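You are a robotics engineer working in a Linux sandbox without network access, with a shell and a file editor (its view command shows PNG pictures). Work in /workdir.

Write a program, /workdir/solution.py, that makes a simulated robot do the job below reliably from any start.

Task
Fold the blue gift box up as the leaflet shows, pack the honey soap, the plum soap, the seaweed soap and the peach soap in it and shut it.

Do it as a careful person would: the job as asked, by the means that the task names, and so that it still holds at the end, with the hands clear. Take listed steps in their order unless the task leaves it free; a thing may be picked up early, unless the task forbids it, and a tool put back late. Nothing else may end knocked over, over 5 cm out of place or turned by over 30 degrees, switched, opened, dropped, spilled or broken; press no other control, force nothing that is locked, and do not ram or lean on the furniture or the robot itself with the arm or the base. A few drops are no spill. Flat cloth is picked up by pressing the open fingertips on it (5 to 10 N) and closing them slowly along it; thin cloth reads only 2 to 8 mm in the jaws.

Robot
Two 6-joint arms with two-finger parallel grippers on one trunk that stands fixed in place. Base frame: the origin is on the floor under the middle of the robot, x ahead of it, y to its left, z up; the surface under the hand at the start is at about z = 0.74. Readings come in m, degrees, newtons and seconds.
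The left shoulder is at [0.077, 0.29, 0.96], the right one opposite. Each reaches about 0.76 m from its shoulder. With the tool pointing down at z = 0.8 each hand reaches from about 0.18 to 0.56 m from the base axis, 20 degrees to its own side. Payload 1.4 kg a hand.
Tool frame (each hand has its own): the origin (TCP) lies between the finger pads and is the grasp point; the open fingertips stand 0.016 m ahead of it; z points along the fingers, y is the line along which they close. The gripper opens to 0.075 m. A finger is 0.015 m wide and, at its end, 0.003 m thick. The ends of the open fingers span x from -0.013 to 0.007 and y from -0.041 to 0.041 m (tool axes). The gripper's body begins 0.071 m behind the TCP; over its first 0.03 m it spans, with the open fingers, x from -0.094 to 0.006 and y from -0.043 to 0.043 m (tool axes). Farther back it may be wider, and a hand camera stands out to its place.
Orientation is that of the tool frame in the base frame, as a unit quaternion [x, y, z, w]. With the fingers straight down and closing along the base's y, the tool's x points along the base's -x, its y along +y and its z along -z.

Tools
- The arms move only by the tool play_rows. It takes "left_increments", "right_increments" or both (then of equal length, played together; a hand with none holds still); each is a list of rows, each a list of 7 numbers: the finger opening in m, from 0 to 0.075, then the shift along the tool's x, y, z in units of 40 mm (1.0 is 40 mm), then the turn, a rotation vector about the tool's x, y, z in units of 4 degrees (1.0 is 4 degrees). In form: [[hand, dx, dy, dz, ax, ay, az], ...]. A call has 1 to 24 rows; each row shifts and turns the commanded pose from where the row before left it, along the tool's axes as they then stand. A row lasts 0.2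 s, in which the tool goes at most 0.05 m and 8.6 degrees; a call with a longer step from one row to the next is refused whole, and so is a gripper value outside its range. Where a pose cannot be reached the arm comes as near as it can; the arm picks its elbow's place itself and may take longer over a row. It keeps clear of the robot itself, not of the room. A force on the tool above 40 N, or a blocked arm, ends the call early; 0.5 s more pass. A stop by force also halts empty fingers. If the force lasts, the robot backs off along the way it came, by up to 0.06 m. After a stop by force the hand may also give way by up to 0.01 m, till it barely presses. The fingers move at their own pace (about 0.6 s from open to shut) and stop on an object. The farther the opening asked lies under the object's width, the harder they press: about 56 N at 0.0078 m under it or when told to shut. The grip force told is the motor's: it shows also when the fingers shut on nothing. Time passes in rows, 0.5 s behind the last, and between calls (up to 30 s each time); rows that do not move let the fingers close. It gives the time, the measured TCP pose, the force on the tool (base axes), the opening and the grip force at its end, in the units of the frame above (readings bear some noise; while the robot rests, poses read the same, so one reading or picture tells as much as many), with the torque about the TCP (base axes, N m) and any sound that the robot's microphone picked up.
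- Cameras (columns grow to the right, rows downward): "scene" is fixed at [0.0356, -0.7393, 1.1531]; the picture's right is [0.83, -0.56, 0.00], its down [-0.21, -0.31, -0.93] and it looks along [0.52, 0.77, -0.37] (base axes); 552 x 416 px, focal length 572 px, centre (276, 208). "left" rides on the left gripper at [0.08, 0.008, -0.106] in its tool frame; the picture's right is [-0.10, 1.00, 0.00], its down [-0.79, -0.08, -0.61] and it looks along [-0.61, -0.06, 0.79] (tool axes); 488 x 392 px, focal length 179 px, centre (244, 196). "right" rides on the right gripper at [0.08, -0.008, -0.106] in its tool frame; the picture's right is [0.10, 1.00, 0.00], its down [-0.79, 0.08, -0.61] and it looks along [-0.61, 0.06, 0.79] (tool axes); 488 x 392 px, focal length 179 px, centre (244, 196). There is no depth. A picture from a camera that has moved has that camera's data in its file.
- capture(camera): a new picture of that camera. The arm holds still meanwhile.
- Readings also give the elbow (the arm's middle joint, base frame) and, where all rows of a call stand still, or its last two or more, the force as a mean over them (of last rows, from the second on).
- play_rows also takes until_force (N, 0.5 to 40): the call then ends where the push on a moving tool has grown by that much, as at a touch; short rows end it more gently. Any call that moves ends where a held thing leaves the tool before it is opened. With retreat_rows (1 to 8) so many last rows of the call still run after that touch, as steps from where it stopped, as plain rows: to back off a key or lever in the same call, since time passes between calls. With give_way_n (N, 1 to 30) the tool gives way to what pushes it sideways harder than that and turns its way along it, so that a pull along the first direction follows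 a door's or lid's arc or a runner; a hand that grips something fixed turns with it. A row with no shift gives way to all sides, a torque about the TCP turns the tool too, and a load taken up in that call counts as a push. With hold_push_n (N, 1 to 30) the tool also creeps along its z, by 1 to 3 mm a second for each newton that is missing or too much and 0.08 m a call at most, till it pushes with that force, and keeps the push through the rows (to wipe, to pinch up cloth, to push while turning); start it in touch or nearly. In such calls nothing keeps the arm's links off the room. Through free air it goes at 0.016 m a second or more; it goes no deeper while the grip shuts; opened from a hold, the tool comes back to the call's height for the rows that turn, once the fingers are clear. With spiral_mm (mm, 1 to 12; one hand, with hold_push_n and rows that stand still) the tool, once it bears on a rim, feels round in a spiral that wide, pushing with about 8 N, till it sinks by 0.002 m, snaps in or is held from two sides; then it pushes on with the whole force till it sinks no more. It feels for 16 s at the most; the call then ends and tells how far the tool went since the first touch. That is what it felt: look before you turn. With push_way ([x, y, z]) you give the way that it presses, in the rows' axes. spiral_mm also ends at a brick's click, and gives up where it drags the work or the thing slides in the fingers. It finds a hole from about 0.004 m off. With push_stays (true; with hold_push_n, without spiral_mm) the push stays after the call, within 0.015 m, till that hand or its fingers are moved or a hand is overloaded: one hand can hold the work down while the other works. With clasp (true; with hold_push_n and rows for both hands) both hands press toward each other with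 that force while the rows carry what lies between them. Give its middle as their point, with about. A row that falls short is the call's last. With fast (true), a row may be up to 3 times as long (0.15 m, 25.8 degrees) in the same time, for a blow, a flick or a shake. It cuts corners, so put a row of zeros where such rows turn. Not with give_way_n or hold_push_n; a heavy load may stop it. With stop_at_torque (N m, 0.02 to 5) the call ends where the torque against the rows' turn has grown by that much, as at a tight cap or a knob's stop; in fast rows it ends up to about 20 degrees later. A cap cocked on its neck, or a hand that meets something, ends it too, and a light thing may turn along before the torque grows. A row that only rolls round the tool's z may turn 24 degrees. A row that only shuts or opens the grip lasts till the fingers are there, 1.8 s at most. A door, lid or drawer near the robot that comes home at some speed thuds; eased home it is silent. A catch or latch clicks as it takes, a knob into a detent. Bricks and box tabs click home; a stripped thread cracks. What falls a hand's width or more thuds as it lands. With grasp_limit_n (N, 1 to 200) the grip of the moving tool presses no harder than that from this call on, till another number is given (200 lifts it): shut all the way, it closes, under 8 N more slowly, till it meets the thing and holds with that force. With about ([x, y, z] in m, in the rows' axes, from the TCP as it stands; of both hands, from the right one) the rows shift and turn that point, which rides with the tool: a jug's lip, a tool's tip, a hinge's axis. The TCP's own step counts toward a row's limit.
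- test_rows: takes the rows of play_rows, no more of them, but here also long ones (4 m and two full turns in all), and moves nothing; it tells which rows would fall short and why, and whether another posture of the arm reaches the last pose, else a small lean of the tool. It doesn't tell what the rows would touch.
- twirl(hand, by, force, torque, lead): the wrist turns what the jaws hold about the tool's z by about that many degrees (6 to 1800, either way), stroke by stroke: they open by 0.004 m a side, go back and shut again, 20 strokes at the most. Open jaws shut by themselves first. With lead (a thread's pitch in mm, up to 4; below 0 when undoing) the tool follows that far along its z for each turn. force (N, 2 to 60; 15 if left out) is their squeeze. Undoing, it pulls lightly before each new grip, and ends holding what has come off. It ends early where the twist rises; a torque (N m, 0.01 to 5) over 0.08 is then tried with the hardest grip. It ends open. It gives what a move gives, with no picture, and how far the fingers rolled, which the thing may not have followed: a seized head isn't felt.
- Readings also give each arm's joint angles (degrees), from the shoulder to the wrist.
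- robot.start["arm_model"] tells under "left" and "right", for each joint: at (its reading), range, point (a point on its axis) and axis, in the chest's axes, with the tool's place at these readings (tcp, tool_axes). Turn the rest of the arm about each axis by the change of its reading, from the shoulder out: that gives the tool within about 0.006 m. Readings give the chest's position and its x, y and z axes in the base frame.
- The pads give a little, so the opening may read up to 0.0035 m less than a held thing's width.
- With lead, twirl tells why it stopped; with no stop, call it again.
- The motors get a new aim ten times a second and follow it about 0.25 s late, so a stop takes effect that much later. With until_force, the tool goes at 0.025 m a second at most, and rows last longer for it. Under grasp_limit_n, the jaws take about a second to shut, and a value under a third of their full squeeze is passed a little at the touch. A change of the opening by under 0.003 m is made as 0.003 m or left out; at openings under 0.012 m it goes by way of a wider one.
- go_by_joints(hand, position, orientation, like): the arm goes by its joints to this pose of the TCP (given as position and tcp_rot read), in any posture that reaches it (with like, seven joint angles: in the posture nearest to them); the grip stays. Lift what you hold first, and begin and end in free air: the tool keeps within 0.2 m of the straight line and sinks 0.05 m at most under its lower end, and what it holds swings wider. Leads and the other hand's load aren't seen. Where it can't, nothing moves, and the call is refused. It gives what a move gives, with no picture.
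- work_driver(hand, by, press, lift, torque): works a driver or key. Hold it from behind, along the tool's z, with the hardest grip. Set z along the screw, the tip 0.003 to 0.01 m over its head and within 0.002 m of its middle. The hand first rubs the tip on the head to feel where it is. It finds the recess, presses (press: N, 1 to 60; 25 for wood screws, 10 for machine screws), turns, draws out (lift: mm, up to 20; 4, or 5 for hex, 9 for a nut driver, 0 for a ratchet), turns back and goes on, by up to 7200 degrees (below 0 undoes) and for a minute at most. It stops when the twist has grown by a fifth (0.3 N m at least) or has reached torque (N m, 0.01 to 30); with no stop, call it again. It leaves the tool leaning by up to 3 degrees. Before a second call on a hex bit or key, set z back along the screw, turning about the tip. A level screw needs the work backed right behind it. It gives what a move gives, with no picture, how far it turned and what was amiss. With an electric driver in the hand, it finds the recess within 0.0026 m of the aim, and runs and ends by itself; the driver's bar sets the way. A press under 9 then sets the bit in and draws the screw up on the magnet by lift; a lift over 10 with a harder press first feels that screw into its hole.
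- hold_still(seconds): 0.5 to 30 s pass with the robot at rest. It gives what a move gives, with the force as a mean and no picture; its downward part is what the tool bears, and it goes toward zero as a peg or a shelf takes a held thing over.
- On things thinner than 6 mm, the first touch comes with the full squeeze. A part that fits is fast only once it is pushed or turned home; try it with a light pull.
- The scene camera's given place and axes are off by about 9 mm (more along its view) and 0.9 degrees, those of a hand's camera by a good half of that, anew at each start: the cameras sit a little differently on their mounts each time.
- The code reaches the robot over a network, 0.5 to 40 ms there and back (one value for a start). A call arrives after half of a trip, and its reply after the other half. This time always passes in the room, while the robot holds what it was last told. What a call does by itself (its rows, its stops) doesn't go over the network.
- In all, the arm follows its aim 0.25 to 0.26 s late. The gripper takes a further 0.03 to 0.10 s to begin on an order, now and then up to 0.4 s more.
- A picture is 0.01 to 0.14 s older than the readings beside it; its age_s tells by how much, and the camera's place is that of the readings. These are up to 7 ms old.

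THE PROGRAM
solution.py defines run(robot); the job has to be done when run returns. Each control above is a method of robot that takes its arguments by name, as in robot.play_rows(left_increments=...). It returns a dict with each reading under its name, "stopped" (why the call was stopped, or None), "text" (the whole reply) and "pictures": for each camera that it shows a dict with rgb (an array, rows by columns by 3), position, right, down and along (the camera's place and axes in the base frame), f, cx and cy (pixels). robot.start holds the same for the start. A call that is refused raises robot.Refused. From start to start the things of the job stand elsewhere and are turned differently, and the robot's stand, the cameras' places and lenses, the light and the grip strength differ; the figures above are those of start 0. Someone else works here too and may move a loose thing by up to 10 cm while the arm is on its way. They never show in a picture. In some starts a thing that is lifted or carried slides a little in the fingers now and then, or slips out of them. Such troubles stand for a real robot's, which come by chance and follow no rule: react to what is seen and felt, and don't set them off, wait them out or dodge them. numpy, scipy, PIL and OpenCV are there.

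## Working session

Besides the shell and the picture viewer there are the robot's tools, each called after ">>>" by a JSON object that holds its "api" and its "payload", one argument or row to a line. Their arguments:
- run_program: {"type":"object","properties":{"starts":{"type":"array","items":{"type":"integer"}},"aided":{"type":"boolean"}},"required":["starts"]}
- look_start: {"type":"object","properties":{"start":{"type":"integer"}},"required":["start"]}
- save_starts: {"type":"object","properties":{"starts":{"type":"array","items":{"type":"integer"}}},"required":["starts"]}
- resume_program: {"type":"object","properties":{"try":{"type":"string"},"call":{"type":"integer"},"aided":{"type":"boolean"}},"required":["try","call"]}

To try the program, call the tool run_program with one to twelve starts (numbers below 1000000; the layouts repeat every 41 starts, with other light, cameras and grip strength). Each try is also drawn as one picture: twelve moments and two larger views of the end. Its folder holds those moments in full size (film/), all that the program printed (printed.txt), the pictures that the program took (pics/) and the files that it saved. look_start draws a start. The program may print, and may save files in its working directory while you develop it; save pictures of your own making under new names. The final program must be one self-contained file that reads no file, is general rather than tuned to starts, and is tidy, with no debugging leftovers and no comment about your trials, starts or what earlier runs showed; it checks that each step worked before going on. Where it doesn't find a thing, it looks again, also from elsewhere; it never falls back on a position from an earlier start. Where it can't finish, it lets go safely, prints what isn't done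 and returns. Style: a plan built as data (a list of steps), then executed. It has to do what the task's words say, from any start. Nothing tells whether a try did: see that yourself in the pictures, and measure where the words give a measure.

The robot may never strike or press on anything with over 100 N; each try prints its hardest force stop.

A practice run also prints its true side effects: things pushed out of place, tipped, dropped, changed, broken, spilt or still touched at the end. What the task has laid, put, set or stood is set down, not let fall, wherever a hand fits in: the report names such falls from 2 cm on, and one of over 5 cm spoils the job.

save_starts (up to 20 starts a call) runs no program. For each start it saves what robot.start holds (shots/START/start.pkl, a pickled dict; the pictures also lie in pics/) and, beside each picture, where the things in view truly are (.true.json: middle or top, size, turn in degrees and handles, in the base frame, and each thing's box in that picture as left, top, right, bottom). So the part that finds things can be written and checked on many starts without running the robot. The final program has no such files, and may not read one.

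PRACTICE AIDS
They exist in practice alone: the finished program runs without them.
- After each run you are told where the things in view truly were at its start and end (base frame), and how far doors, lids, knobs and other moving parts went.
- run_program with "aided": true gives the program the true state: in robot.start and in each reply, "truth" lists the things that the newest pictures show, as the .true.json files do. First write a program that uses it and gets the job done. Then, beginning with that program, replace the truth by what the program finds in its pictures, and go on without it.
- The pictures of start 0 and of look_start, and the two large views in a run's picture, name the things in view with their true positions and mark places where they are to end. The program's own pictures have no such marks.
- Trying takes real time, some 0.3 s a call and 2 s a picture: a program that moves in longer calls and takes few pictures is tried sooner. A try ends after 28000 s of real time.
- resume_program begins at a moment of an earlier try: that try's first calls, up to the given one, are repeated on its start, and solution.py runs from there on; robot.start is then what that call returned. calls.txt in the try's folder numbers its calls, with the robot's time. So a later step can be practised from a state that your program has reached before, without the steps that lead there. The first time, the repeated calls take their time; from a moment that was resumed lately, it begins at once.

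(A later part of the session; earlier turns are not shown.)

```bash
cd /workdir && cat dev/steps.py
```

```text
def lean(out=0, forward=0, yaw=0):
    """A left hand's turn: its body leans outward, its tip points forward, its slanted flank is turned inward."""
    return ry(-forward) @ rx(-out) @ rz(-yaw) @ DOWN


FORWARD, INWARD, UP = vec(1, 0, 0), vec(0, -1, 0), vec(0, 0, 1)
WORKPLACE = vec(0.385, 0, BOARD)
OPEN = 0.075


def sided(hand, origin, axes, p, R, grip=0.0, at=TIP, push=(0, 0, 0)):
    """A waypoint in that frame, given as for the left hand and mirrored for the right."""
    M = np.eye(3) if hand == 'left' else MIRROR
    return Way(origin + axes @ M @ p, axes @ M @ R @ M, grip, M @ at, axes @ M @ push)


def at_workplace(hand, p, R, grip=0.0):
    return sided(hand, WORKPLACE, np.eye(3), p, R, grip)


class Job:
    """The robot and what it knows of the box."""

    def __init__(self, robot):
        self.rig, self.sight = Rig(robot), Sight()
        self.far, self.slots = 0.0, [0.061, 0.0203, -0.0203, -0.061]

    def way(self, hand, *args, **named):
        """A waypoint in the box's frame."""
        return sided(hand, *self.sight.pose(), *args, **named)

    def local(self, p):
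        origin, axes = self.sight.pose()
        return (p - origin) @ axes

    def move(self, hand, ways, **options):
        self.rig.move({hand: ways}, **options)

    def view(self, camera):
        self.rig.last = self.rig.robot.capture(camera=camera)
        view = View(self.rig, camera, self.rig.last['pictures'][camera])
        view.place(self.sight.errors[camera])
        view.mask_arms()
        return view

    def look(self, folds=(), moved=0.01):
        """Finds the box again. folds tells, for those that were worked, the angle to expect and the range to search."""
        sight, folds, views = self.sight, dict(folds), [self.view(camera) for camera in CAMERAS]
        doubt = np.r_[moved, moved, 300 * moved, [10 if fold in folds else 2 for fold in FOLDS]]
        for fold, (angle, *_) in folds.items():
            sight[fold] = angle
        sight.fit(views, doubt, (24, 16, 10, 6))
        for fold, (_, *limits) in folds.items():
            if limits:
                sight.scan(views, fold, [sight[fold], *range(*limits, 3)])
        sight.fit(views, doubt, (8, 6, 4, 3))
        expected, shown, _ = sight.support(views).sum(1)
        if shown < 0.5 * expected:
            raise Trouble('the box is not where it was expected')
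        return views

    def expect(self, fold, low, high):
        if not low <= self.sight[fold] <= high:
            raise Trouble('the %s stands at %.0f degrees' % (fold, self.sight[fold]))

    def pinch(self, hand, way, force, thickest=0.004):
        """Shuts the fingers and makes sure that card is between them."""
        self.move(hand, [way.but(grip=0)] * 6, grasp_limit_n=force)
        if not 0.0005 < self.rig.opening(hand) < thickest:
            raise Trouble('the %s hand missed the card' % hand)


# Getting ready
SURVEY = [((0.0, 0.15, 0.2), (10, 28, 0)), ((0.07, 0.12, 0.12), (25, 35, 45)), ((-0.01, 0.1, 0.1), (35, 10, 90)),
          ((0.05, 0.15, 0.13), (45, 30, 60)), ((0.0, 0.2, 0.1), (55, 12, 0)), ((0.0, 0.13, 0.13), (20, 50, 20)),
          ((0.04, 0.18, 0.09), (-3, 18, 30)), ((-0.02, 0.1, 0.08), (25, 0, 60))]


def survey(job):
    """Looks at the flat blank from many sides. That finds it, and tells the errors of the cameras and arms."""
    sight, doubt, views = job.sight, np.r_[0.02, 0.02, 5, [0.01] * len(FOLDS)], []
    for p, turn in SURVEY:
        job.rig.move({hand: at_workplace(hand, p, lean(*turn), OPEN) for hand in HANDS}, step=0.04)
        views += [job.view(camera) for camera in (HANDS if views else CAMERAS)]
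    for first in (3, 7, len(views)):
        sight.box[:3] = find_blank(views[:first])
        for count in (first, len(views)):
            sight.fit(views[:count], doubt, (24, 24, 16, 16, 10, 6, 4, 3, 3), calibrate=True)
        expected, shown, _ = sight.support(views).sum(1)
        if shown > 0.8 * expected + 200:
            break
    else:
        raise Trouble('the blank is not to be seen')
    for hand in HANDS:
        job.rig.arm[hand].errors = sight.errors[hand][6:]
        job.rig.sync(hand, OPEN)
    origin, axes = sight.pose()
    corners = origin + OUTLINE @ axes.T
    job.far = max(corners[:, 0].max(), np.median([board_end(view, corners.mean(0)) for view in views[:5]])) + 0.012


PIVOT, NEAREST = vec(0.046, 0, 0), 0.185


def course(job, flat=True):
    """The places (origin, yaw) that take the box to the workplace, clear of the robot and of what stands behind the board."""
    origin, axes = job.sight.pose()
    start, first, places = origin + axes @ PIVOT, wrap(job.sight.box[2]), []
    for part in np.linspace(0, 1, 3 + int(abs(first) / 9)):
        yaw = first * (1 - part)
        origin = start + part * (WORKPLACE + PIVOT - start) - rz(yaw) @ PIVOT
        if part and flat:
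            reach = OUTLINE @ rz(yaw)[0]
            origin[0] = min(max(origin[0], NEAREST - reach.min()), job.far - reach.max())
        places.append((origin, yaw))
    return places


def slide(job, flat=True):
    """Slides and turns the box to the workplace under two fingertips."""
    for _ in range(9):
        places = course(job, flat)
        (origin, yaw), goal = places[0], places[-1][0]
        if abs(yaw) < 2 and np.linalg.norm(goal - origin) < 0.007:
            return
        places = [place for place in places if abs(place[1] - yaw) < 50]
        half = rz(-(yaw + places[-1][1]) / 2)
        R = lean(27, 15, 45) if flat else lean(33, 5, 90)
        spots = {h: PIVOT * flat + half @ (-0.022 * flat, 0.064 * SIDE[h], CARD) for h in HANDS}
        drag(job, {h: [at_workplace(h, vec(0, 0, 0), R).but(p=o + rz(a) @ spots[h]) for o, a in places] for h in HANDS})
        job.sight.box[:3] = *places[-1][0][:2], places[-1][1]
        job.rig.move({h: job.rig.way[h].but(0.07 * UP + (0, 0.04 * SIDE[h], 0)) for h in HANDS})
        job.look(moved=0.02)
    raise Trouble('the box would not slide into place')


def drag(job, paths):
    rig, down = job.rig, -5 * UP
    rig.move({h: [p[0].but(0.08 * UP - 0.02 * p[0].R[:, 2]), p[0].but(0.015 * UP)] for h, p in paths.items()})
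    rig.move({h: [p[0], p[0].but(push=down)] for h, p in paths.items()}, step=0.005)
    rig.move({h: [b.but(push=down + 2 * (b.p - a.p) / max(np.linalg.norm(b.p - a.p), 0.004)) for a, b in zip(p, p[1:])]
              for h, p in paths.items()}, step=0.012)
    for _ in range(3):
        rig.move({h: rig.way[h].but((p[-1].p - rig.point(h)) * (0.9, 0.9, 0)) for h, p in paths.items()})
    rests = {h: p[-1].but((rig.point(h) - p[-1].p) * (1, 1, 0)) for h, p in paths.items()}
    rig.move({h: [w.but(push=down), w, w.but(0.03 * UP)] for h, w in rests.items()})


def view_side(job, hand, shift=(0, 0, 0)):
    job.move(hand, at_workplace(hand, vec(0.02, 0.3, 0.17) + shift, lean(8, 24, 10), OPEN), step=0.04)
    return job.view(hand)


def needed_ground(job, flat):
    """The cells where no soap's middle may lie: where the blank will pass, and where the hands come low."""
    taken = np.zeros(GROUND.shape[:2], np.uint8)
    places = course(job) if flat else [(job.sight.pose()[0], 0)]
    for origin, yaw in places:
        draw_blank(taken, GROUND[0, 0], origin, yaw)
    x, y = np.moveaxis(GROUND - places[-1][0], 2, 0)[:2]
    hands = (abs(x) < 0.07) & (abs(y) < 0.335) | (x < (0.23 if flat else 0)) & (abs(y) < 0.275)
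    return hands | (cv2.distanceTransform(1 - taken, cv2.DIST_L2, 5) * CELL < 0.045)


def cell_of(p):
    return tuple(((p[:2] - GROUND[0, 0, :2]) / CELL).round().astype(int))


def soaps_beside(view, hand):
    soaps = {name: SoapFinder([view], name).lying(BOARD) for name in SOAPS}
    return {name: x for name, x in soaps.items() if x is not None and x[1] * SIDE[hand] > 0}


def make_room(job, hand, flat=True):
    """Sets the soaps aside that lie in the way on this hand's side."""
    needed = needed_ground(job, flat)
    for _ in range(5):
        view = view_side(job, hand)
        name = next((name for name, x in soaps_beside(view, hand).items() if needed[cell_of(x)]), None)
        if name is None:
            return
        set_aside(job, hand, name, view, needed)
    raise Trouble('the soaps could not be set aside')


def set_aside(job, hand, name, view, needed):
    """Takes a soap to an even, free spot within easy reach."""
    soaps, (_, light, free), patch = soaps_beside(view, hand), view.ground(), np.ones((19, 19))
    uneven = np.clip(cv2.dilate(light, patch) - cv2.erode(light, patch) - 0.15, 0, 0.5)
    cost = np.linalg.norm(GROUND[..., :2] - (0.42, 0.3 * SIDE[hand]), axis=2) + 0.2 * uneven + 0.3 * (free < 0.99)
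    cost += cv2.dilate(needed.astype(np.float32), np.ones((7, 7)))
    for other in soaps.keys() - {name}:
        cost += np.linalg.norm(GROUND[..., :2] - soaps[other][:2], axis=2) < 0.095
    spot = GROUND[np.unravel_index(cost.argmin(), cost.shape)]
    puts = [Way(spot + 0.004 * UP, rz(-yaw * SIDE[hand]) @ lean(0, tilt), at=PAD) for yaw in (0, 70) for tilt in (0, 15, 30, -15)]
    put = pick(job, hand, name, soaps[name], view, puts, (0, 180, 90, 270))
    if put:
        job.move(hand, put.but(0.06 * UP))
        set_down(job, hand, put.but((TABLE - BOARD) * UP), OPEN)


PAD = vec(-0.003, 0, 0.016)


def best_grip(job, hand, soap, puts, spins=(0, 180)):
    """Of the ways to take a soap and put it as in one of puts, the best: the arm's room, how to take and to put it."""
    def options():
        for put in puts:
            for spin in spins:
                turn = wrap(soap[2] + spin - math.degrees(math.atan2(put.R[1, 1], put.R[0, 1])))
                take = Way(vec(*soap[:2], soap[3] + 0.004), rz(turn) @ put.R, OPEN, PAD)
                room = job.rig.margin(hand, [take.but(0.075 * UP), take, put.but(0.08 * UP), put])
                yield min(15, room) - 30 * take.R[2, 2] - 0.02 * abs(turn), room, take, put
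    return max(options(), key=lambda option: option[0])[1:]


def pick(job, hand, name, soap, first, puts, spins=(0, 180)):
    """Takes a soap up. Returns the one of puts that suits the grip, or None if the soap is not in hand."""
    _, take, put = best_grip(job, hand, soap, puts, spins)
    job.move(hand, take.but(0.07 * UP))
    view = job.view(hand)
    seen = SoapFinder([view], name).lying(BOARD)
    if seen is None or np.linalg.norm(seen[:2] - soap[:2]) > 0.025 or abs(sin(seen[2] - soap[2])) > 0.4:
        return None
    both = SoapFinder([first, view], name)
    seen[3] = max((BOARD, TABLE), key=lambda floor: both.settle(vec(*seen[:3], floor))[0])
    seen = SoapFinder([view], name).settle(seen)[2]
    take = take.but(p=vec(*seen[:2], seen[3] + 0.004), R=rz(wrap(2 * (seen[2] - soap[2])) / 2) @ take.R)
    follow(job, hand, [take.but(0.035 * UP), take])
    take = job.rig.way[hand]
    job.move(hand, [take.but(grip=0)] * 6, grasp_limit_n=15)
    job.move(hand, take.but(0.07 * UP, grip=0), step=0.015)
    return put if holds_soap(job, hand) else None


def holds_soap(job, hand):
    return 0.03 < job.rig.opening(hand) < 0.058


def set_down(job, hand, put, opening):
    job.move(hand, [put, put.but(push=-2 * UP)])
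    rest = put.but((job.rig.point(hand) - put.p) * UP, grip=opening)
    job.move(hand, [rest] * 3 + [rest.but(0.08 * UP)])


# Folding
def press(job, hand, p, R, force=18, side=(0, 0)):
    spot = job.way(hand, (*p, CARD), R)
    job.move(hand, [spot.but(0.07 * UP - 0.04 * spot.R[:, 2]), spot.but(0.015 * UP)])
    job.move(hand, [spot, job.way(hand, (*p, CARD), R, push=(*side, -force))], step=0.005)


def back_off(job, hand, by=0.07, up=0.03):
    now = job.rig.way[hand].but(push=(0, 0, 0))
    job.move(hand, [now, now.but(up * UP - by * now.R[:, 2])], newton=6)


def bear(job, hand, force):
    job.move(hand, job.rig.way[hand].but(push=-force * UP), newton=5)


def park(job, *hands):
    """Takes hands aside, to where their cameras see the box."""
    job.rig.move({hand: at_workplace(hand, (-0.02, 0.21, 0.15), lean(25, 12, 65)) for hand in hands})


def follow(job, hand, ways, most=0.015, **options):
    """Goes from waypoint to waypoint and makes up for what the soft arm trails."""
    lead = vec(0, 0, 0)
    for way in ways:
        job.move(hand, way.but(lead), **options)
        lead += 0.8 * (way.p - job.rig.point(hand))
        lead *= most / max(most, np.linalg.norm(lead))


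def swing(job, hand, crease, inward, angle, radius, R, along=0.0, across=0.0, grip=0.0, at=TIP, normal=UP):
    """The waypoint at a flap's face, pushing toward its crease (along) and onto its face (across)."""
    radial = -cos(angle) * inward + sin(angle) * normal
    tangent = sin(angle) * inward + cos(angle) * normal
    return job.way(hand, crease + radius * radial, R, grip, at, across * tangent - along * radial)


def stroke_edge(job, hand, crease, inward, radius, back, stages):
    """Presses the fingertips on a flap's edge and draws it up. Tells how many stages the edge stayed with them."""
    rig, R = job.rig, lean(back, 20)
    at = min((vec(x, y, 0.016) for x in (-0.003, 0.007) for y in (-0.003, 0.003)), key=lambda c: R @ c @ (UP - 0.5 * inward))

    def flat(gap, z, forward=0, down=0):
        return job.way(hand, crease - (radius + gap) * inward + z * UP, R, 0, at, forward * inward - down * UP)

    def overshoot():
        way = rig.way[hand]
        return (rig.point(hand) - way.p) @ (job.way(hand, crease, R).p - way.p) / radius

    job.move(hand, [flat(0.025, 0.035), flat(0.015, 0.012)])
    job.move(hand, [flat(0.015, 0, 0, 5), flat(-0.01, -0.003, 1, 5), flat(0, 0, stages[0][0][1], 5)], step=0.006, newton=2)
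    most, angle, held = overshoot() + 0.009, 0, 0
    for stage in stages:
        job.move(hand, [swing(job, hand, crease, inward, a, radius, R, force, 1, at=at) for a, force in stage], newton=2)
        angle = stage[-1][0]
        if overshoot() > most:
            break
        held += 1
    job.move(hand, [swing(job, hand, crease, inward, a, radius + d, R, at=at) for a, d in ((angle, 0.008), (max(angle - 15, 15), 0.03))], newton=4)
    return held


def pry(job, hand, flap, crease, radius):
    """Lifts a flat flap by friction on its edge, far enough to stay ajar."""
    lift = [[(a, 8) for a in range(2, 21, 2)], [(a, 8) for a in range(23, 45, 3)]]
    widen = [[(a, min(6, 8 - a / 10)) for a in range(3, 70, 4)]]
    for back in (-5, -1, 3, -8, 8, -3, 12, 1) * 2:
        lifted = stroke_edge(job, hand, crease, INWARD, radius, back, lift)
        if lifted:
            stroke_edge(job, hand, crease, INWARD, radius, 18, widen)
        job.move(hand, job.way(hand, crease - (radius + 0.025) * INWARD + 0.06 * UP, lean(15, 20)))
        job.look({flap: (25 if lifted else 0, 0, 70)}, moved=0.004)
        if job.sight[flap] > 17:
            return
    raise Trouble('the %s would not lift' % flap)


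def pry_side(job, hand):
    park(job, hand)
    press(job, OTHER[hand], (0.0, 0.0), lean(38, 0, 30), 20, side=(0, -4))
    pry(job, hand, hand + ' inner', vec(0, 0.1606, 0), 0.06)
    back_off(job, OTHER[hand])
    park(job, OTHER[hand])


def pry_wing(job):
< truncated lines 334-465 >
...77)) if wall == 'front' else np.interp(a, (100, 176), (rest, 42))

    def at(a, force=0):
        crease, up, normal = wall_axes(wall, slant(a))
        crease = crease - 0.0935 * INWARD + np.interp(a, (-50, 0), (0.034, 0.026)) * up
        radius = 0.031 / cos(a) if a < 30 else 0.036
        return swing(job, hand, crease, INWARD, a, radius, lean(*(np.interp(a, knots, t) for t in turns)), 0, force, normal=normal)

    first = -58 if wall == 'front' else -27
    start = at(first)
    above = 0.055 * UP if wall == 'front' else -0.05 * start.R[:, 2]
    job.move(hand, [start.but(above + 0.02 * UP), start.but(above), start])
    sweep = [a for a in (-45, -30, -19, -8, *range(15, 136, 20)) if a > first]
    ways = {hand: [at(a, 1) for a in sweep]}
    if wall == 'front':
        ways[holder] = [on_front(job, holder, slant(a), force=8) for a in sweep]
    job.rig.move(ways, step=0.01)
    job.move(hand, [at(a, 1.4) for a in (150, 165, 176)], step=0.01)
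    job.move(hand, [at(a) for a in range(150, 74, -15)], step=0.015)
    back_off(job, hand, 0.06, 0.05)
    if wall == 'front':
        job.move(holder, on_front(job, holder, 90, force=8), turn=5)
    park(job, hand)
    job.look({wall: (89,) if wall == 'front' else (min(rest, 50), 20, 90), 'lid': (job.sight['lid'],), ear: (90, -60, 130)})
    job.expect(ear, 72, 125)


def lid_hinge(wall):
    return vec(DEPTH + WALL * cos(wall), 0, WALL * sin(wall))


def hold_ear(job, hand):
    """Takes a back ear and draws the back wall upright by it."""
    rest = job.sight['back']

    def at(wall, grip=0.0, back=0.0, push=(0, 0, 0), out=0):
        crease, up, normal = wall_axes('back', wall)
        R = lean(out, wall - rest - 3 + 250 * back)
        return job.way(hand, crease - 0.0935 * INWARD + 0.04 * up + 0.034 * normal - back * R[:, 2], R, grip, vec(0, 0, 0), push)

    job.move(hand, [at(rest, 0.035, back) for back in (0.08, 0.045)])
    job.move(hand, at(rest, 0.035), step=0.012)
    job.pinch(hand, at(rest), 45)
    job.move(hand, [at(a, push=(-1, 0, -2)) for a in np.linspace(rest, 92, 6)] + [at(92, push=(-1, 0, -13), out=-3)], step=0.008, turn=5)
    job.look({'back': (90, 40, 110), 'lid': (job.sight['lid'],), hand + ' back ear': (90,)})
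    job.expect('back', 82, 102)


def flatten_wing(job, hand):
    rest, wing = job.sight['back'] + job.sight['lid'], hand + ' wing'

    def at(a, lid, force=0):
        slope, normal = vec(cos(lid), 0, sin(lid)), vec(-sin(lid), 0, cos(lid))
        R = lean(np.interp(a, (-50, 0), (42, 35)), np.interp(a, (-50, 0), (35, 25)), 60)
        return swing(job, hand, lid_hinge(90) - 0.0878 * INWARD + 0.064 * slope, INWARD, a, 0.032, R, 0, -force, normal=normal)

    start = at(job.sight[wing] + 45, rest)
    job.move(hand, [start.but(-0.05 * start.R[:, 2] + 0.02 * UP), start])
    job.move(hand, [at(job.sight[wing], rest), at(0, rest - 8, 0.5), at(-25, rest - 16, 0.5), at(-48, rest - 24, 0.5)], step=0.01)
    job.move(hand, [at(-20, rest - 12), at(20, rest)], step=0.015)
    park(job, hand)
    job.look({'lid': (job.sight['lid'], -15, 40), wing: (-15, -50, 70)})
    job.expect(wing, -50, 8)


def roll_side(job, hand):
    """Lifts a side wall from below, and curls its inner wall over the ears with the opening fingers."""
    crease, R = vec(-0.012, WIDTH, 0), lean(52, 10)

    def jaws(fold, part=1.0):
        low, pitch, x = (np.interp(fold, (50, 120), v) for v in ((0.044, 0.026), (25, 36), (-0.012, 0.005)))
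        y, z = 0.004 + 0.042 * sin(fold), 0.062 + 0.042 * cos(fold) - low
        grip = part * math.hypot(y, z)
        return job.way(hand, (x, WIDTH + 0.002, low), lean(math.degrees(math.atan2(z, y)), pitch), grip,
                       vec(0.002, grip / 2, 0.016), INWARD - np.interp(fold, (50, 90), (0, 2)) * UP)

    job.move(hand, [job.way(hand, (-0.012, y, z), R) for y, z in ((0.2, 0.12), (0.24, 0.09), (0.24, 0.02), (0.235, 0.009))], step=0.02)
    job.move(hand, [job.way(hand, (-0.012, y, 0.008), R, push=1.5 * INWARD) for y in (0.19, 0.15)]
             + [swing(job, hand, crease, INWARD, a, 0.044, lean(np.interp(a, (20, 80), (52, 70)), 10 + a / 6), 0, 1.3)
                for a in (15, 35, 55, 75, 86)], step=0.012)
    job.move(hand, [jaws(28, part) for part in np.linspace(0.1, 1, 8)], grasp_limit_n=45)
    job.move(hand, [jaws(a) for a in range(32, 113, 4)])
    job.look({hand + ' outer': (88,), hand + ' top': (50,), hand + ' inner': (65,)}, moved=0.005)


def seat_side(job, hand):
    """Bears on the wall's ridge with the palm and squeezes the wall till its tabs click."""
    rig, ridge = job.rig, vec(-0.026, WIDTH - 0.0025, 0.064)

    def palm(out, force, grip, gap=0.003, lift=0.0):
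        return job.way(hand, ridge + lift * UP, rx(-out) @ lean(0, 47), grip, vec(0.007, grip / 2 - gap, -0.06),
                       force * (sin(out / 2) * INWARD - UP))

    def clicked(ways, **options):
        job.move(hand, ways, **options)
        return rig.clicks >= 2

    rig.clicks = 0
    job.move(hand, [palm(24, 0, 0.052, 0.026, 0.006), palm(24, 5, 0.052, 0.026)], step=0.005, turn=4, grasp_limit_n=25)
    job.move(hand, [palm(24, 22, 0.052, 0.026)] + [palm(24 - k, 23, 0.052 - 0.003 * k, 0.026) for k in range(1, 7)])
    job.move(hand, [palm(18, 0, 0.034, 0.026, 0.004), palm(8, 0, 0.024, 0.011, 0.005), palm(0, 0, 0.013, 0.006, 0.005)]
             + [palm(0, 0, 0, 0, 0.005)] * 4, newton=5, turn=4)
    ridge[1] = abs(job.local(rig.point(hand))[1])
    for force in (20, 24, 24, 28, 28, 28):
        if (clicked([palm(0, 3, 0.014), palm(0, force, 0.014)]) or clicked([palm(0, force, g) for g in (0.011, 0.008, 0, 0, 0, 0)])
                or clicked([palm(0, force, 0.014)] * 3 + [palm(0, 3, 0.014)], newton=4)):
            break
    else:
        raise Trouble('the %s wall did not click' % hand)
    job.move(hand, [palm(0, 3, 0.006)] * 2 + [palm(0, 14, 0, 0)] * 3, grasp_limit_n=20, newton=5)
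    for fold in ('outer', 'top', 'inner', 'front ear', 'back ear'):
        job.sight[hand + ' ' + fold] = 90


# Packing
def find_soap(job, name):
    """Looks along both sides till the soap shows. Returns the hand for it, where it lies and the view."""
    hands = HANDS if list(SOAPS).index(name) % 2 == 0 else HANDS[::-1]
    for shift in ((0, 0, 0), (0.06, 0.08, 0), (-0.06, 0.03, 0.03)):
        for hand in hands:
            view = view_side(job, hand, shift)
            soap = SoapFinder([view], name).lying(BOARD)
            if soap is not None and soap[1] * SIDE[hand] > 0:
                return hand, soap, view
    raise Trouble('the %s soap is not to be seen' % name)


def pack(job, name):
    for _ in range(6):
        hand, soap, view = find_soap(job, name)
        slot = (max if hand == 'left' else min)(job.slots)
        puts = [job.way(hand, (0.001, slot * SIDE[hand], CARD + 0.004), lean(out, 0, 90), at=PAD) for out in (5, 15, 25, -5, -15)]
        if best_grip(job, hand, soap, puts)[0] < 4:
            set_aside(job, hand, name, view, needed_ground(job, False))
            continue
        put = pick(job, hand, name, soap, view, puts)
        if put and stow(job, hand, name, put, vec(0.001, slot, CARD + 0.009)):
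            job.slots.remove(slot)
            return
    raise Trouble('the %s soap could not be packed' % name)


def stow(job, hand, name, put, goal):
    """Carries a soap over the box's side, sees how it sits in the fingers and sets its middle down at goal."""
    gates = [job.way(hand, (x, y, 0.09), lean(10, 0, 75), at=PAD) for x, y in ((-0.01, 0.25), (-0.015, 0.12))]
    job.move(hand, [*gates, put.but(0.075 * UP)], step=0.025)
    if not holds_soap(job, hand):
        job.move(hand, gates[::-1])
        return False
    view = job.look(moved=0.005)[CAMERAS.index(hand)]
    origin, axes = job.sight.pose()
    p, R = job.rig.pose(hand)[:2]

    def held(x):
        return p + R @ (x[0], 0, x[1]), R @ ry(x[2]) @ put.R.T @ axes

    _, quality, x = SoapFinder([view], name).refine(held, PAD[[0, 2, 1]] - (0, 0.005, 0), (0.003, 0.003, 6))
    middle = vec(x[0], 0, x[1]) if quality > 0.3 else PAD - (0, 0, 0.005)
    put = Way(origin + axes @ goal, axes @ ry(-4) @ axes.T @ put.R, at=middle)
    follow(job, hand, [put.but(0.05 * UP), put.but(0.024 * UP)])
    set_down(job, hand, job.rig.way[hand].but(-0.024 * UP), 0.064)
    job.move(hand, [gate.but(grip=0.064) for gate in gates[::-1]])
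    return True


# Shutting
def lid_axes(lid):
    """The lid's crease, the way up the lid and its inward normal."""
    return vec(DEPTH, 0, WALL), vec(-sin(lid), 0, cos(lid)), vec(-cos(lid), 0, -sin(lid))


def on_tuck(job, hand, lid, tuck, grip=0.0, back=0.0, force=0):
    crease, up, _ = lid_axes(lid)
    along = lid_axes(lid + tuck)[1]
    z, x = cos(32) * INWARD - sin(32) * along, -sin(32) * INWARD - cos(32) * along
    p = crease + 0.11 * up + 0.017 * along - 0.066 * INWARD + back * -INWARD
    return job.way(hand, p, np.array([x, np.cross(z, x), z]).T, grip, push=-force * up)


def hold_tuck(job, hand):
    park(job, *HANDS)
    job.look({'lid': (job.sight['lid'], -15, 40), 'tuck': (job.sight['tuck'],)})
    lid = job.sight['lid'] + 6
    job.move(hand, [on_tuck(job, hand, lid, 0, 0.07, back) for back in (0.08, 0.04)])
    job.move(hand, on_tuck(job, hand, lid, 0, 0.07), step=0.015)
    job.pinch(hand, on_tuck(job, hand, lid, 0), 40)
    job.move(hand, [on_tuck(job, hand, lid, 0, force=4), on_tuck(job, hand, 8, 0, force=4), on_tuck(job, hand, 8, 0, force=6)], turn=5)
    job.look({'lid': (8, -15, 40), 'tuck': (0,)})


def fold_tuck(job, hand):
    job.move(hand, [on_tuck(job, hand, lid, a, force=5) for lid, a in ((2, 20), (-4, 40), (-10, 60), (-14, 80), (-15, 98))])
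    job.move(hand, [on_tuck(job, hand, lid, a, force=3) for lid, a in ((-8, 75), (4, 50))])
    job.sight['tuck'] = 45


def fold_wing(job, hand):
    crease, up, normal = lid_axes(job.sight['lid'])

    def edge(a, radius):
        return radius * (sin(a) * normal - cos(a) * INWARD)

    def at(a, force=0, gap=0.0):
        reach = edge(a, 0.031) if a > 45 else edge(a, 0.046) - edge(45, 0.015)
        onto = edge(max(a, 45) + 90, 1)
        R = rz(-np.interp(a, (45, 110, 170), (45, 68, 55))) @ lean(0, np.interp(a, (45, 110), (58, 70)))
        return job.way(hand, crease + 0.054 * up - 0.0878 * INWARD + reach - (0.004 + gap) * onto, R, push=force * onto)

    start = at(-14, gap=0.008)
    aside = start.but(sideways(job, hand, 0.035))
    job.move(hand, [aside.but(-0.06 * start.R[:, 2]), aside, start], step=0.02)
    job.move(hand, [at(a, 1.2 * (a > 0)) for a in (-5, 10, 25, 45, 60)] + [at(a, 1.6) for a in (80, 100, 120, 140)], step=0.01)
    job.move(hand, [at(160, 2), at(176, 3)], step=0.01)
    job.move(hand, [at(a) for a in (150, 125, 100, 75)] + [at(60, gap=0.02)], step=0.015)
    back_off(job, hand, 0.06, 0.02)
    job.look({'lid': (job.sight['lid'],), hand + ' wing': (89, -30, 120)})
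    job.expect(hand + ' wing', 81, 110)


def sideways(job, hand, by):
    return job.sight.pose()[1] @ (0, SIDE[hand] * by, 0)


def free_tuck(job, hand):
    now = job.rig.way[hand].but(push=(0, 0, 0))
    job.move(hand, [now] + [now.but(grip=0.04)] * 3 + [now.but(sideways(job, hand, 0.08), grip=0.04)], newton=6)


def shut_lid(job, hand):
    """The front finger folds the tuck, the jaws take lid and tuck as a wedge and lead it in, the rear finger presses home."""
    park(job, *HANDS)
    job.look({'lid': (0, -15, 40), 'tuck': (45, 0, 100)})
    job.expect('tuck', 28, 100)
    rest, wedge = job.sight['lid'], 0.041

    def astride(lid, tuck, grip, down=0.0, press=0.0):
        crease, up, normal = lid_axes(lid)
        _, along, inward = lid_axes(lid + tuck)
        p = crease + 0.11 * up + 0.036 * along - CARD * inward - 0.015 * INWARD
        return job.way(hand, p, lean(28, max(2, lid - 28), 90), grip, vec(0.002, -grip / 2, 0.016), press * normal - down * up)

    def on_top(lid, pitch, grip, press=0.0, lift=0.0):
        crease, up, normal = lid_axes(lid)
        p = crease + 0.076 * up - CARD * normal - 0.015 * INWARD + lift * UP
        return job.way(hand, p, lean(28, pitch, 90), grip, vec(0.002, grip / 2, 0.016), press * normal)

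    start = astride(rest, 30, 0.05)
    job.move(hand, [start.but(sideways(job, hand, 0.13) + (-0.02, 0, 0.02)), start], grasp_limit_n=200)
    follow(job, hand, [astride(*a) for a in ((rest, 55, 0.05, 0.5), (rest + 2, 78, 0.05, 2), (8, 100, 0.05, 2.8),
                                             (17, 110, 0.047, 2.8, 0.6), (25, 114, 0.044, 2.8, 0.8), (28, 115, wedge, 2.8, 0.9))], step=0.01)
    follow(job, hand, [astride(lid, 115, wedge, down, 1) for lid, down in ((33, 2), (40, 1.2))], step=0.006)
    follow(job, hand, [astride(lid, 115, wedge, 0.8, 1) for lid in (48, 56)], step=0.006)
    follow(job, hand, [astride(lid, 115, wedge, 0.6, 1) for lid in (63, 70)], step=0.005)
    job.move(hand, [on_top(71, pitch, grip, 2) for pitch, grip in ((32, wedge), (22, 0.045), (12, 0.05), (8, 0.06))], step=0.005, turn=4)
    job.move(hand, [on_top(80, 8, 0.06, 2), on_top(90, 14, 0.06, 3), on_top(90, 14, 0.06, 5)], step=0.005)
    job.move(hand, [on_top(90, 14, 0.06), on_top(90, 14, 0.06, lift=0.08)], step=0.01)
    park(job, hand)
    job.look({'lid': (88, 0, 93), 'tuck': (90,)})
    job.expect('lid', 83, 97)


PLAN = [
    ('find the blank', survey),
    ('make room on the left', make_room, 'left'),
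    ('make room on the right', make_room, 'right'),
    ('slide the blank into place', slide),
    ('lift the right inner wall', pry_side, 'right'),
    ('lift the left inner wall', pry_side, 'left'),
    ('lift the right wing', pry_wing),
    ('lift the back wall', raise_back),
    ('lift the front wall', pinch_front),
    ('fold the back wall up', fold_back),
    ('slide the box into place', slide, False),
    ('fold the front wall up', fold_front),
    ('hold the front wall', hold_front, 'left'),
    ('fold the right front ear in', fold_ear, 'right', 'front'),
    ('fold the right back ear in', fold_ear, 'right', 'back'),
    ('change hands', hold_front, 'right'),
    ('let go', release, 'left'),
    ('fold the left front ear in', fold_ear, 'left', 'front'),
    ('fold the left back ear in', fold_ear, 'left', 'back'),
    ('hold the back wall upright', hold_ear, 'left'),
    ('let go', release, 'right'),
    ('flatten the right wing', flatten_wing, 'right'),
    ('roll the right wall', roll_side, 'right'),
    ('lock the right wall', seat_side, 'right'),
    ('let go', release, 'left'),
    ('roll the left wall', roll_side, 'left'),
    ('lock the left wall', seat_side, 'left'),
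    ('let go', release, 'left'),
    ('let go', release, 'right'),
    *(('pack the %s soap' % name, pack, name) for name in SOAPS),
    ('hold the tuck', hold_tuck, 'right'),
    ('fold the left wing', fold_wing, 'left'),
    ('let go', free_tuck, 'right'),
    ('hold the tuck', hold_tuck, 'left'),
    ('fold the right wing', fold_wing, 'right'),
    ('fold the tuck', fold_tuck, 'left'),
    ('let go', free_tuck, 'left'),
    ('shut the lid', shut_lid, 'right'),
]
```

```bash
cd /workdir && sed -n 332,468p dev/steps.py
```

```text
def pry_wing(job):
    job.move('right', job.way('right', (0.12, 0.2, 0.1), lean(0, 20)))
    press(job, 'left', (0.18, 0.03), lean(38, 20, 20), 20, side=(0, -4))
    pry(job, 'right', 'right wing', vec(0.188, 0.0878, 0), 0.048)
    back_off(job, 'left')


def raise_back(job):
    hand = 'right'

    def under(angle, radius, y, force=0):
        return swing(job, hand, vec(DEPTH, y, 0), -FORWARD, angle, radius, lean(52, 10 - angle / 6), 0, force)

    press(job, 'left', (-0.01, 0.06), lean(38, 5, 30))
    R = lean(50, 10, 0)
    job.move(hand, [job.way(hand, p, R) for p in ((0.155, 0.175, 0.05), (0.155, 0.16, 0.015))])
    job.move(hand, [job.way(hand, (0.155, y, 0.008), R, push=(0, -f, 0)) for y, f in ((0.145, 0), (0.1, 2))]
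             + [under(*a, 1.5) for a in ((15, 0.098, 0.09), (30, 0.09, 0.078), (60, 0.078, 0.078), (90, 0.078, 0.078))], step=0.01)
    job.move(hand, [under(*a) for a in ((60, 0.078, 0.085), (30, 0.085, 0.09), (12, 0.09, 0.1), (15, 0.09, 0.18))]
             + [job.way(hand, (0.1, 0.21, 0.1), lean(30, 10))], step=0.02)
    park(job, hand)
    job.look({'back': (24, 0, 50), 'lid': (-5, -15, 30), 'right wing': (45, 0, 90)})
    job.expect('back', 14, 45)


def pinch_front(job):
    """Pressing the raised back wall down tips the front up. It is taken there and bent, so that it stays ajar."""
    hand, tilt, R = 'right', job.sight['back'], lean(22, 12, 10)
    out, pitch = (np.interp(job.sight.box[0], (0.335, 0.38), ends) for ends in ((35, 20), (24, 38)))

    def hold(tilt, angle, grip, back=0.0, down=0):
        crease = vec(DEPTH - 2 * DEPTH * cos(tilt), 0.066, 2 * DEPTH * sin(tilt))
        p = crease + (0.04 + back) * vec(-cos(angle), 0, sin(angle))
        return job.way(hand, p, lean(out, min(pitch, 90 - angle), 90), grip, vec(0, 0, 0), -down * UP)

    back_off(job, 'left', 0.05)
    job.move('left', [job.way('left', (0.1, 0.05, 0.1), R), job.way('left', (0.125, 0.03, 0.07), R)])
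    job.move('left', [swing(job, 'left', vec(DEPTH, 0.03, 0), -FORWARD, a, 0.075, R) for a in (tilt + 11, 15, 2)]
             + [job.way('left', (0.131, 0.03, CARD), R, push=-14 * UP)], step=0.008)
    job.move(hand, [job.way(hand, (-0.06, 0.15, 0.15), lean(out, 15, 70), 0.07), hold(tilt, 62, 0.07, 0.055),
                    hold(tilt, 52, 0.07, 0.02), hold(tilt, 52, 0.07)], step=0.02)
    job.pinch(hand, hold(tilt, 52, 0), 60)
    back_off(job, 'left', 0.05, 0.08)
    job.move(hand, [hold(tilt / 2, 70, 0), hold(0, 92, 0, down=3), hold(0, 55, 0, down=3)], step=0.008, turn=5)
    job.look({'front': (58, 30, 90), 'back': (tilt, 0, 50), 'lid': (job.sight['lid'],)}, moved=0.015)
    press(job, 'left', (-0.03, 0.07), lean(30, 20, 90), 20)
    now = job.rig.way[hand].but(grip=0.03)
    job.move(hand, [now] * 3 + [hold(0, 60, 0.03, 0.07), job.way(hand, (-0.02, 0.2, 0.13), lean(25, 10, 65))])
    job.look({'front': (45, 0, 90)}, moved=0.005)
    job.expect('front', 28, 70)


def fold_back(job):
    hand = 'right'

    def arc(points, force, step=0.012):
        job.move(hand, [swing(job, hand, vec(DEPTH, 0.072, 0), -FORWARD, a, r, lean(50, np.interp(a, (10, 70), (5, -6))), 0, force)
                        for a, r in points], step=step)

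    job.move(hand, [job.way(hand, p, lean(50, 5)) for p in ((0.11, 0.2, 0.09), (0.135, 0.17, 0.015), (0.135, 0.13, 0.012))])
    arc(((20, 0.08), (40, 0.078), (60, 0.076), (80, 0.07), (95, 0.06), (110, 0.052), (125, 0.048), (140, 0.046)), 3)
    arc([(a, 0.05) for a in (125, 110)], 0)
    bear(job, 'left', 2)
    arc([(a, 0.055) for a in range(95, 49, -15)], 0)
    job.move(hand, job.way(hand, (0.1, 0.2, 0.07), lean(50, 0)))
    back_off(job, 'left', 0.06, 0.03)
    park(job, *HANDS)
    job.look({'back': (70, 20, 100), 'lid': (-8, -15, 50), 'front': (job.sight['front'], 20, 90), 'right wing': (job.sight['right wing'], 0, 90)})
    job.expect('back', 50, 95)


def fold_front(job):
    hand, crease = 'right', vec(-DEPTH, 0.05, 0)

    def edge(a):
        return job.way(hand, crease + 0.06 * vec(-cos(a), 0, sin(a)) + vec(-0.003, 0, -0.014), lean(27, 13, 90), push=1.5 * FORWARD)

    def face(a, force=0):
        return swing(job, hand, crease, FORWARD, a, 0.048, lean(27, np.interp(a, (90, 130), (13, 8)), 90), 0, force)

    park(job, hand)
    press(job, 'left', (0.04, 0.064), lean(33, 5, 90), 20)
    job.move(hand, [job.way(hand, p, lean(27, 13, 90)) for p in ((-0.11, 0.1, 0.1), (-0.128, 0.05, 0.07), (-0.125, 0.05, 0.018))])
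    job.move(hand, [edge(a) for a in (35, 55, 70)] + [face(a, 3) for a in (85, 100, 115, 130)] + [face(145, 6), face(160, 14)], step=0.012)
    job.move(hand, face(172, 24), step=0.012)
    job.move(hand, [face(a) for a in (150, 130, 115)], step=0.012, newton=5)
    bear(job, 'left', 3)
    job.move(hand, [face(a) for a in range(100, 69, -15)], step=0.012)
    job.move(hand, [job.way(hand, p, lean(27, 13, 90)) for p in ((-0.085, 0.05, 0.05), (-0.1, 0.09, 0.09))])
    back_off(job, 'left', 0.04, 0.07)
    park(job, *HANDS)
    job.look({'front': (90, 40, 120), 'left front ear': (-39, -70, 20), 'right front ear': (-39, -70, 20), 'back': (job.sight['back'],)})
    job.expect('front', 78, 105)


def wall_axes(wall, angle):
    """A long wall's crease, the way up it, and its inward normal."""
    s = 1 if wall == 'back' else -1
    return s * DEPTH * FORWARD, s * cos(angle) * FORWARD + sin(angle) * UP, -s * sin(angle) * FORWARD + cos(angle) * UP


def on_front(job, hand, angle, grip=0.0, back=0.0, force=0):
    crease, up, _ = wall_axes('front', angle)
    R = lean(42, 90 - angle, 90)
    return job.way(hand, crease - 0.054 * INWARD + 0.044 * up - back * R[:, 2], R, grip, vec(0, 0, 0), -force * up)


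def hold_front(job, hand):
    angle = job.sight['front']
    job.move(hand, [on_front(job, hand, angle, 0.035, back) for back in (0.09, 0.05)])
    job.move(hand, on_front(job, hand, angle, 0.035), step=0.012)
    job.pinch(hand, on_front(job, hand, angle), 15)
    job.move(hand, on_front(job, hand, angle, force=8))


def release(job, hand):
    now = job.rig.way[hand].but(push=(0, 0, 0))
    job.move(hand, [now] + [now.but(grip=0.025)] * 2, newton=6)
    back_off(job, hand, 0.06, 0.02)
    park(job, hand)
    job.look()


EAR_LEANS = {'front': ((30, 90, 170), (32, 32, 30), (23, 10, -6), (90, 90, 90)),
             'back': ((0, 60, 120, 170), (51, 48, 30, 28), (-3, 17, 25, 30), (0, 10, 30, 35))}


def fold_ear(job, hand, wall):
    holder, ear = OTHER[hand], '%s %s ear' % (hand, wall)
    rest, (knots, *turns) = job.sight[wall], EAR_LEANS[wall]

    def slant(a):
        return np.interp(a, (-30, -8), (89, 77)) if wall == 'front' else np.interp(a, (100, 176), (rest, 42))

    def at(a, force=0):
        crease, up, normal = wall_axes(wall, slant(a))
```

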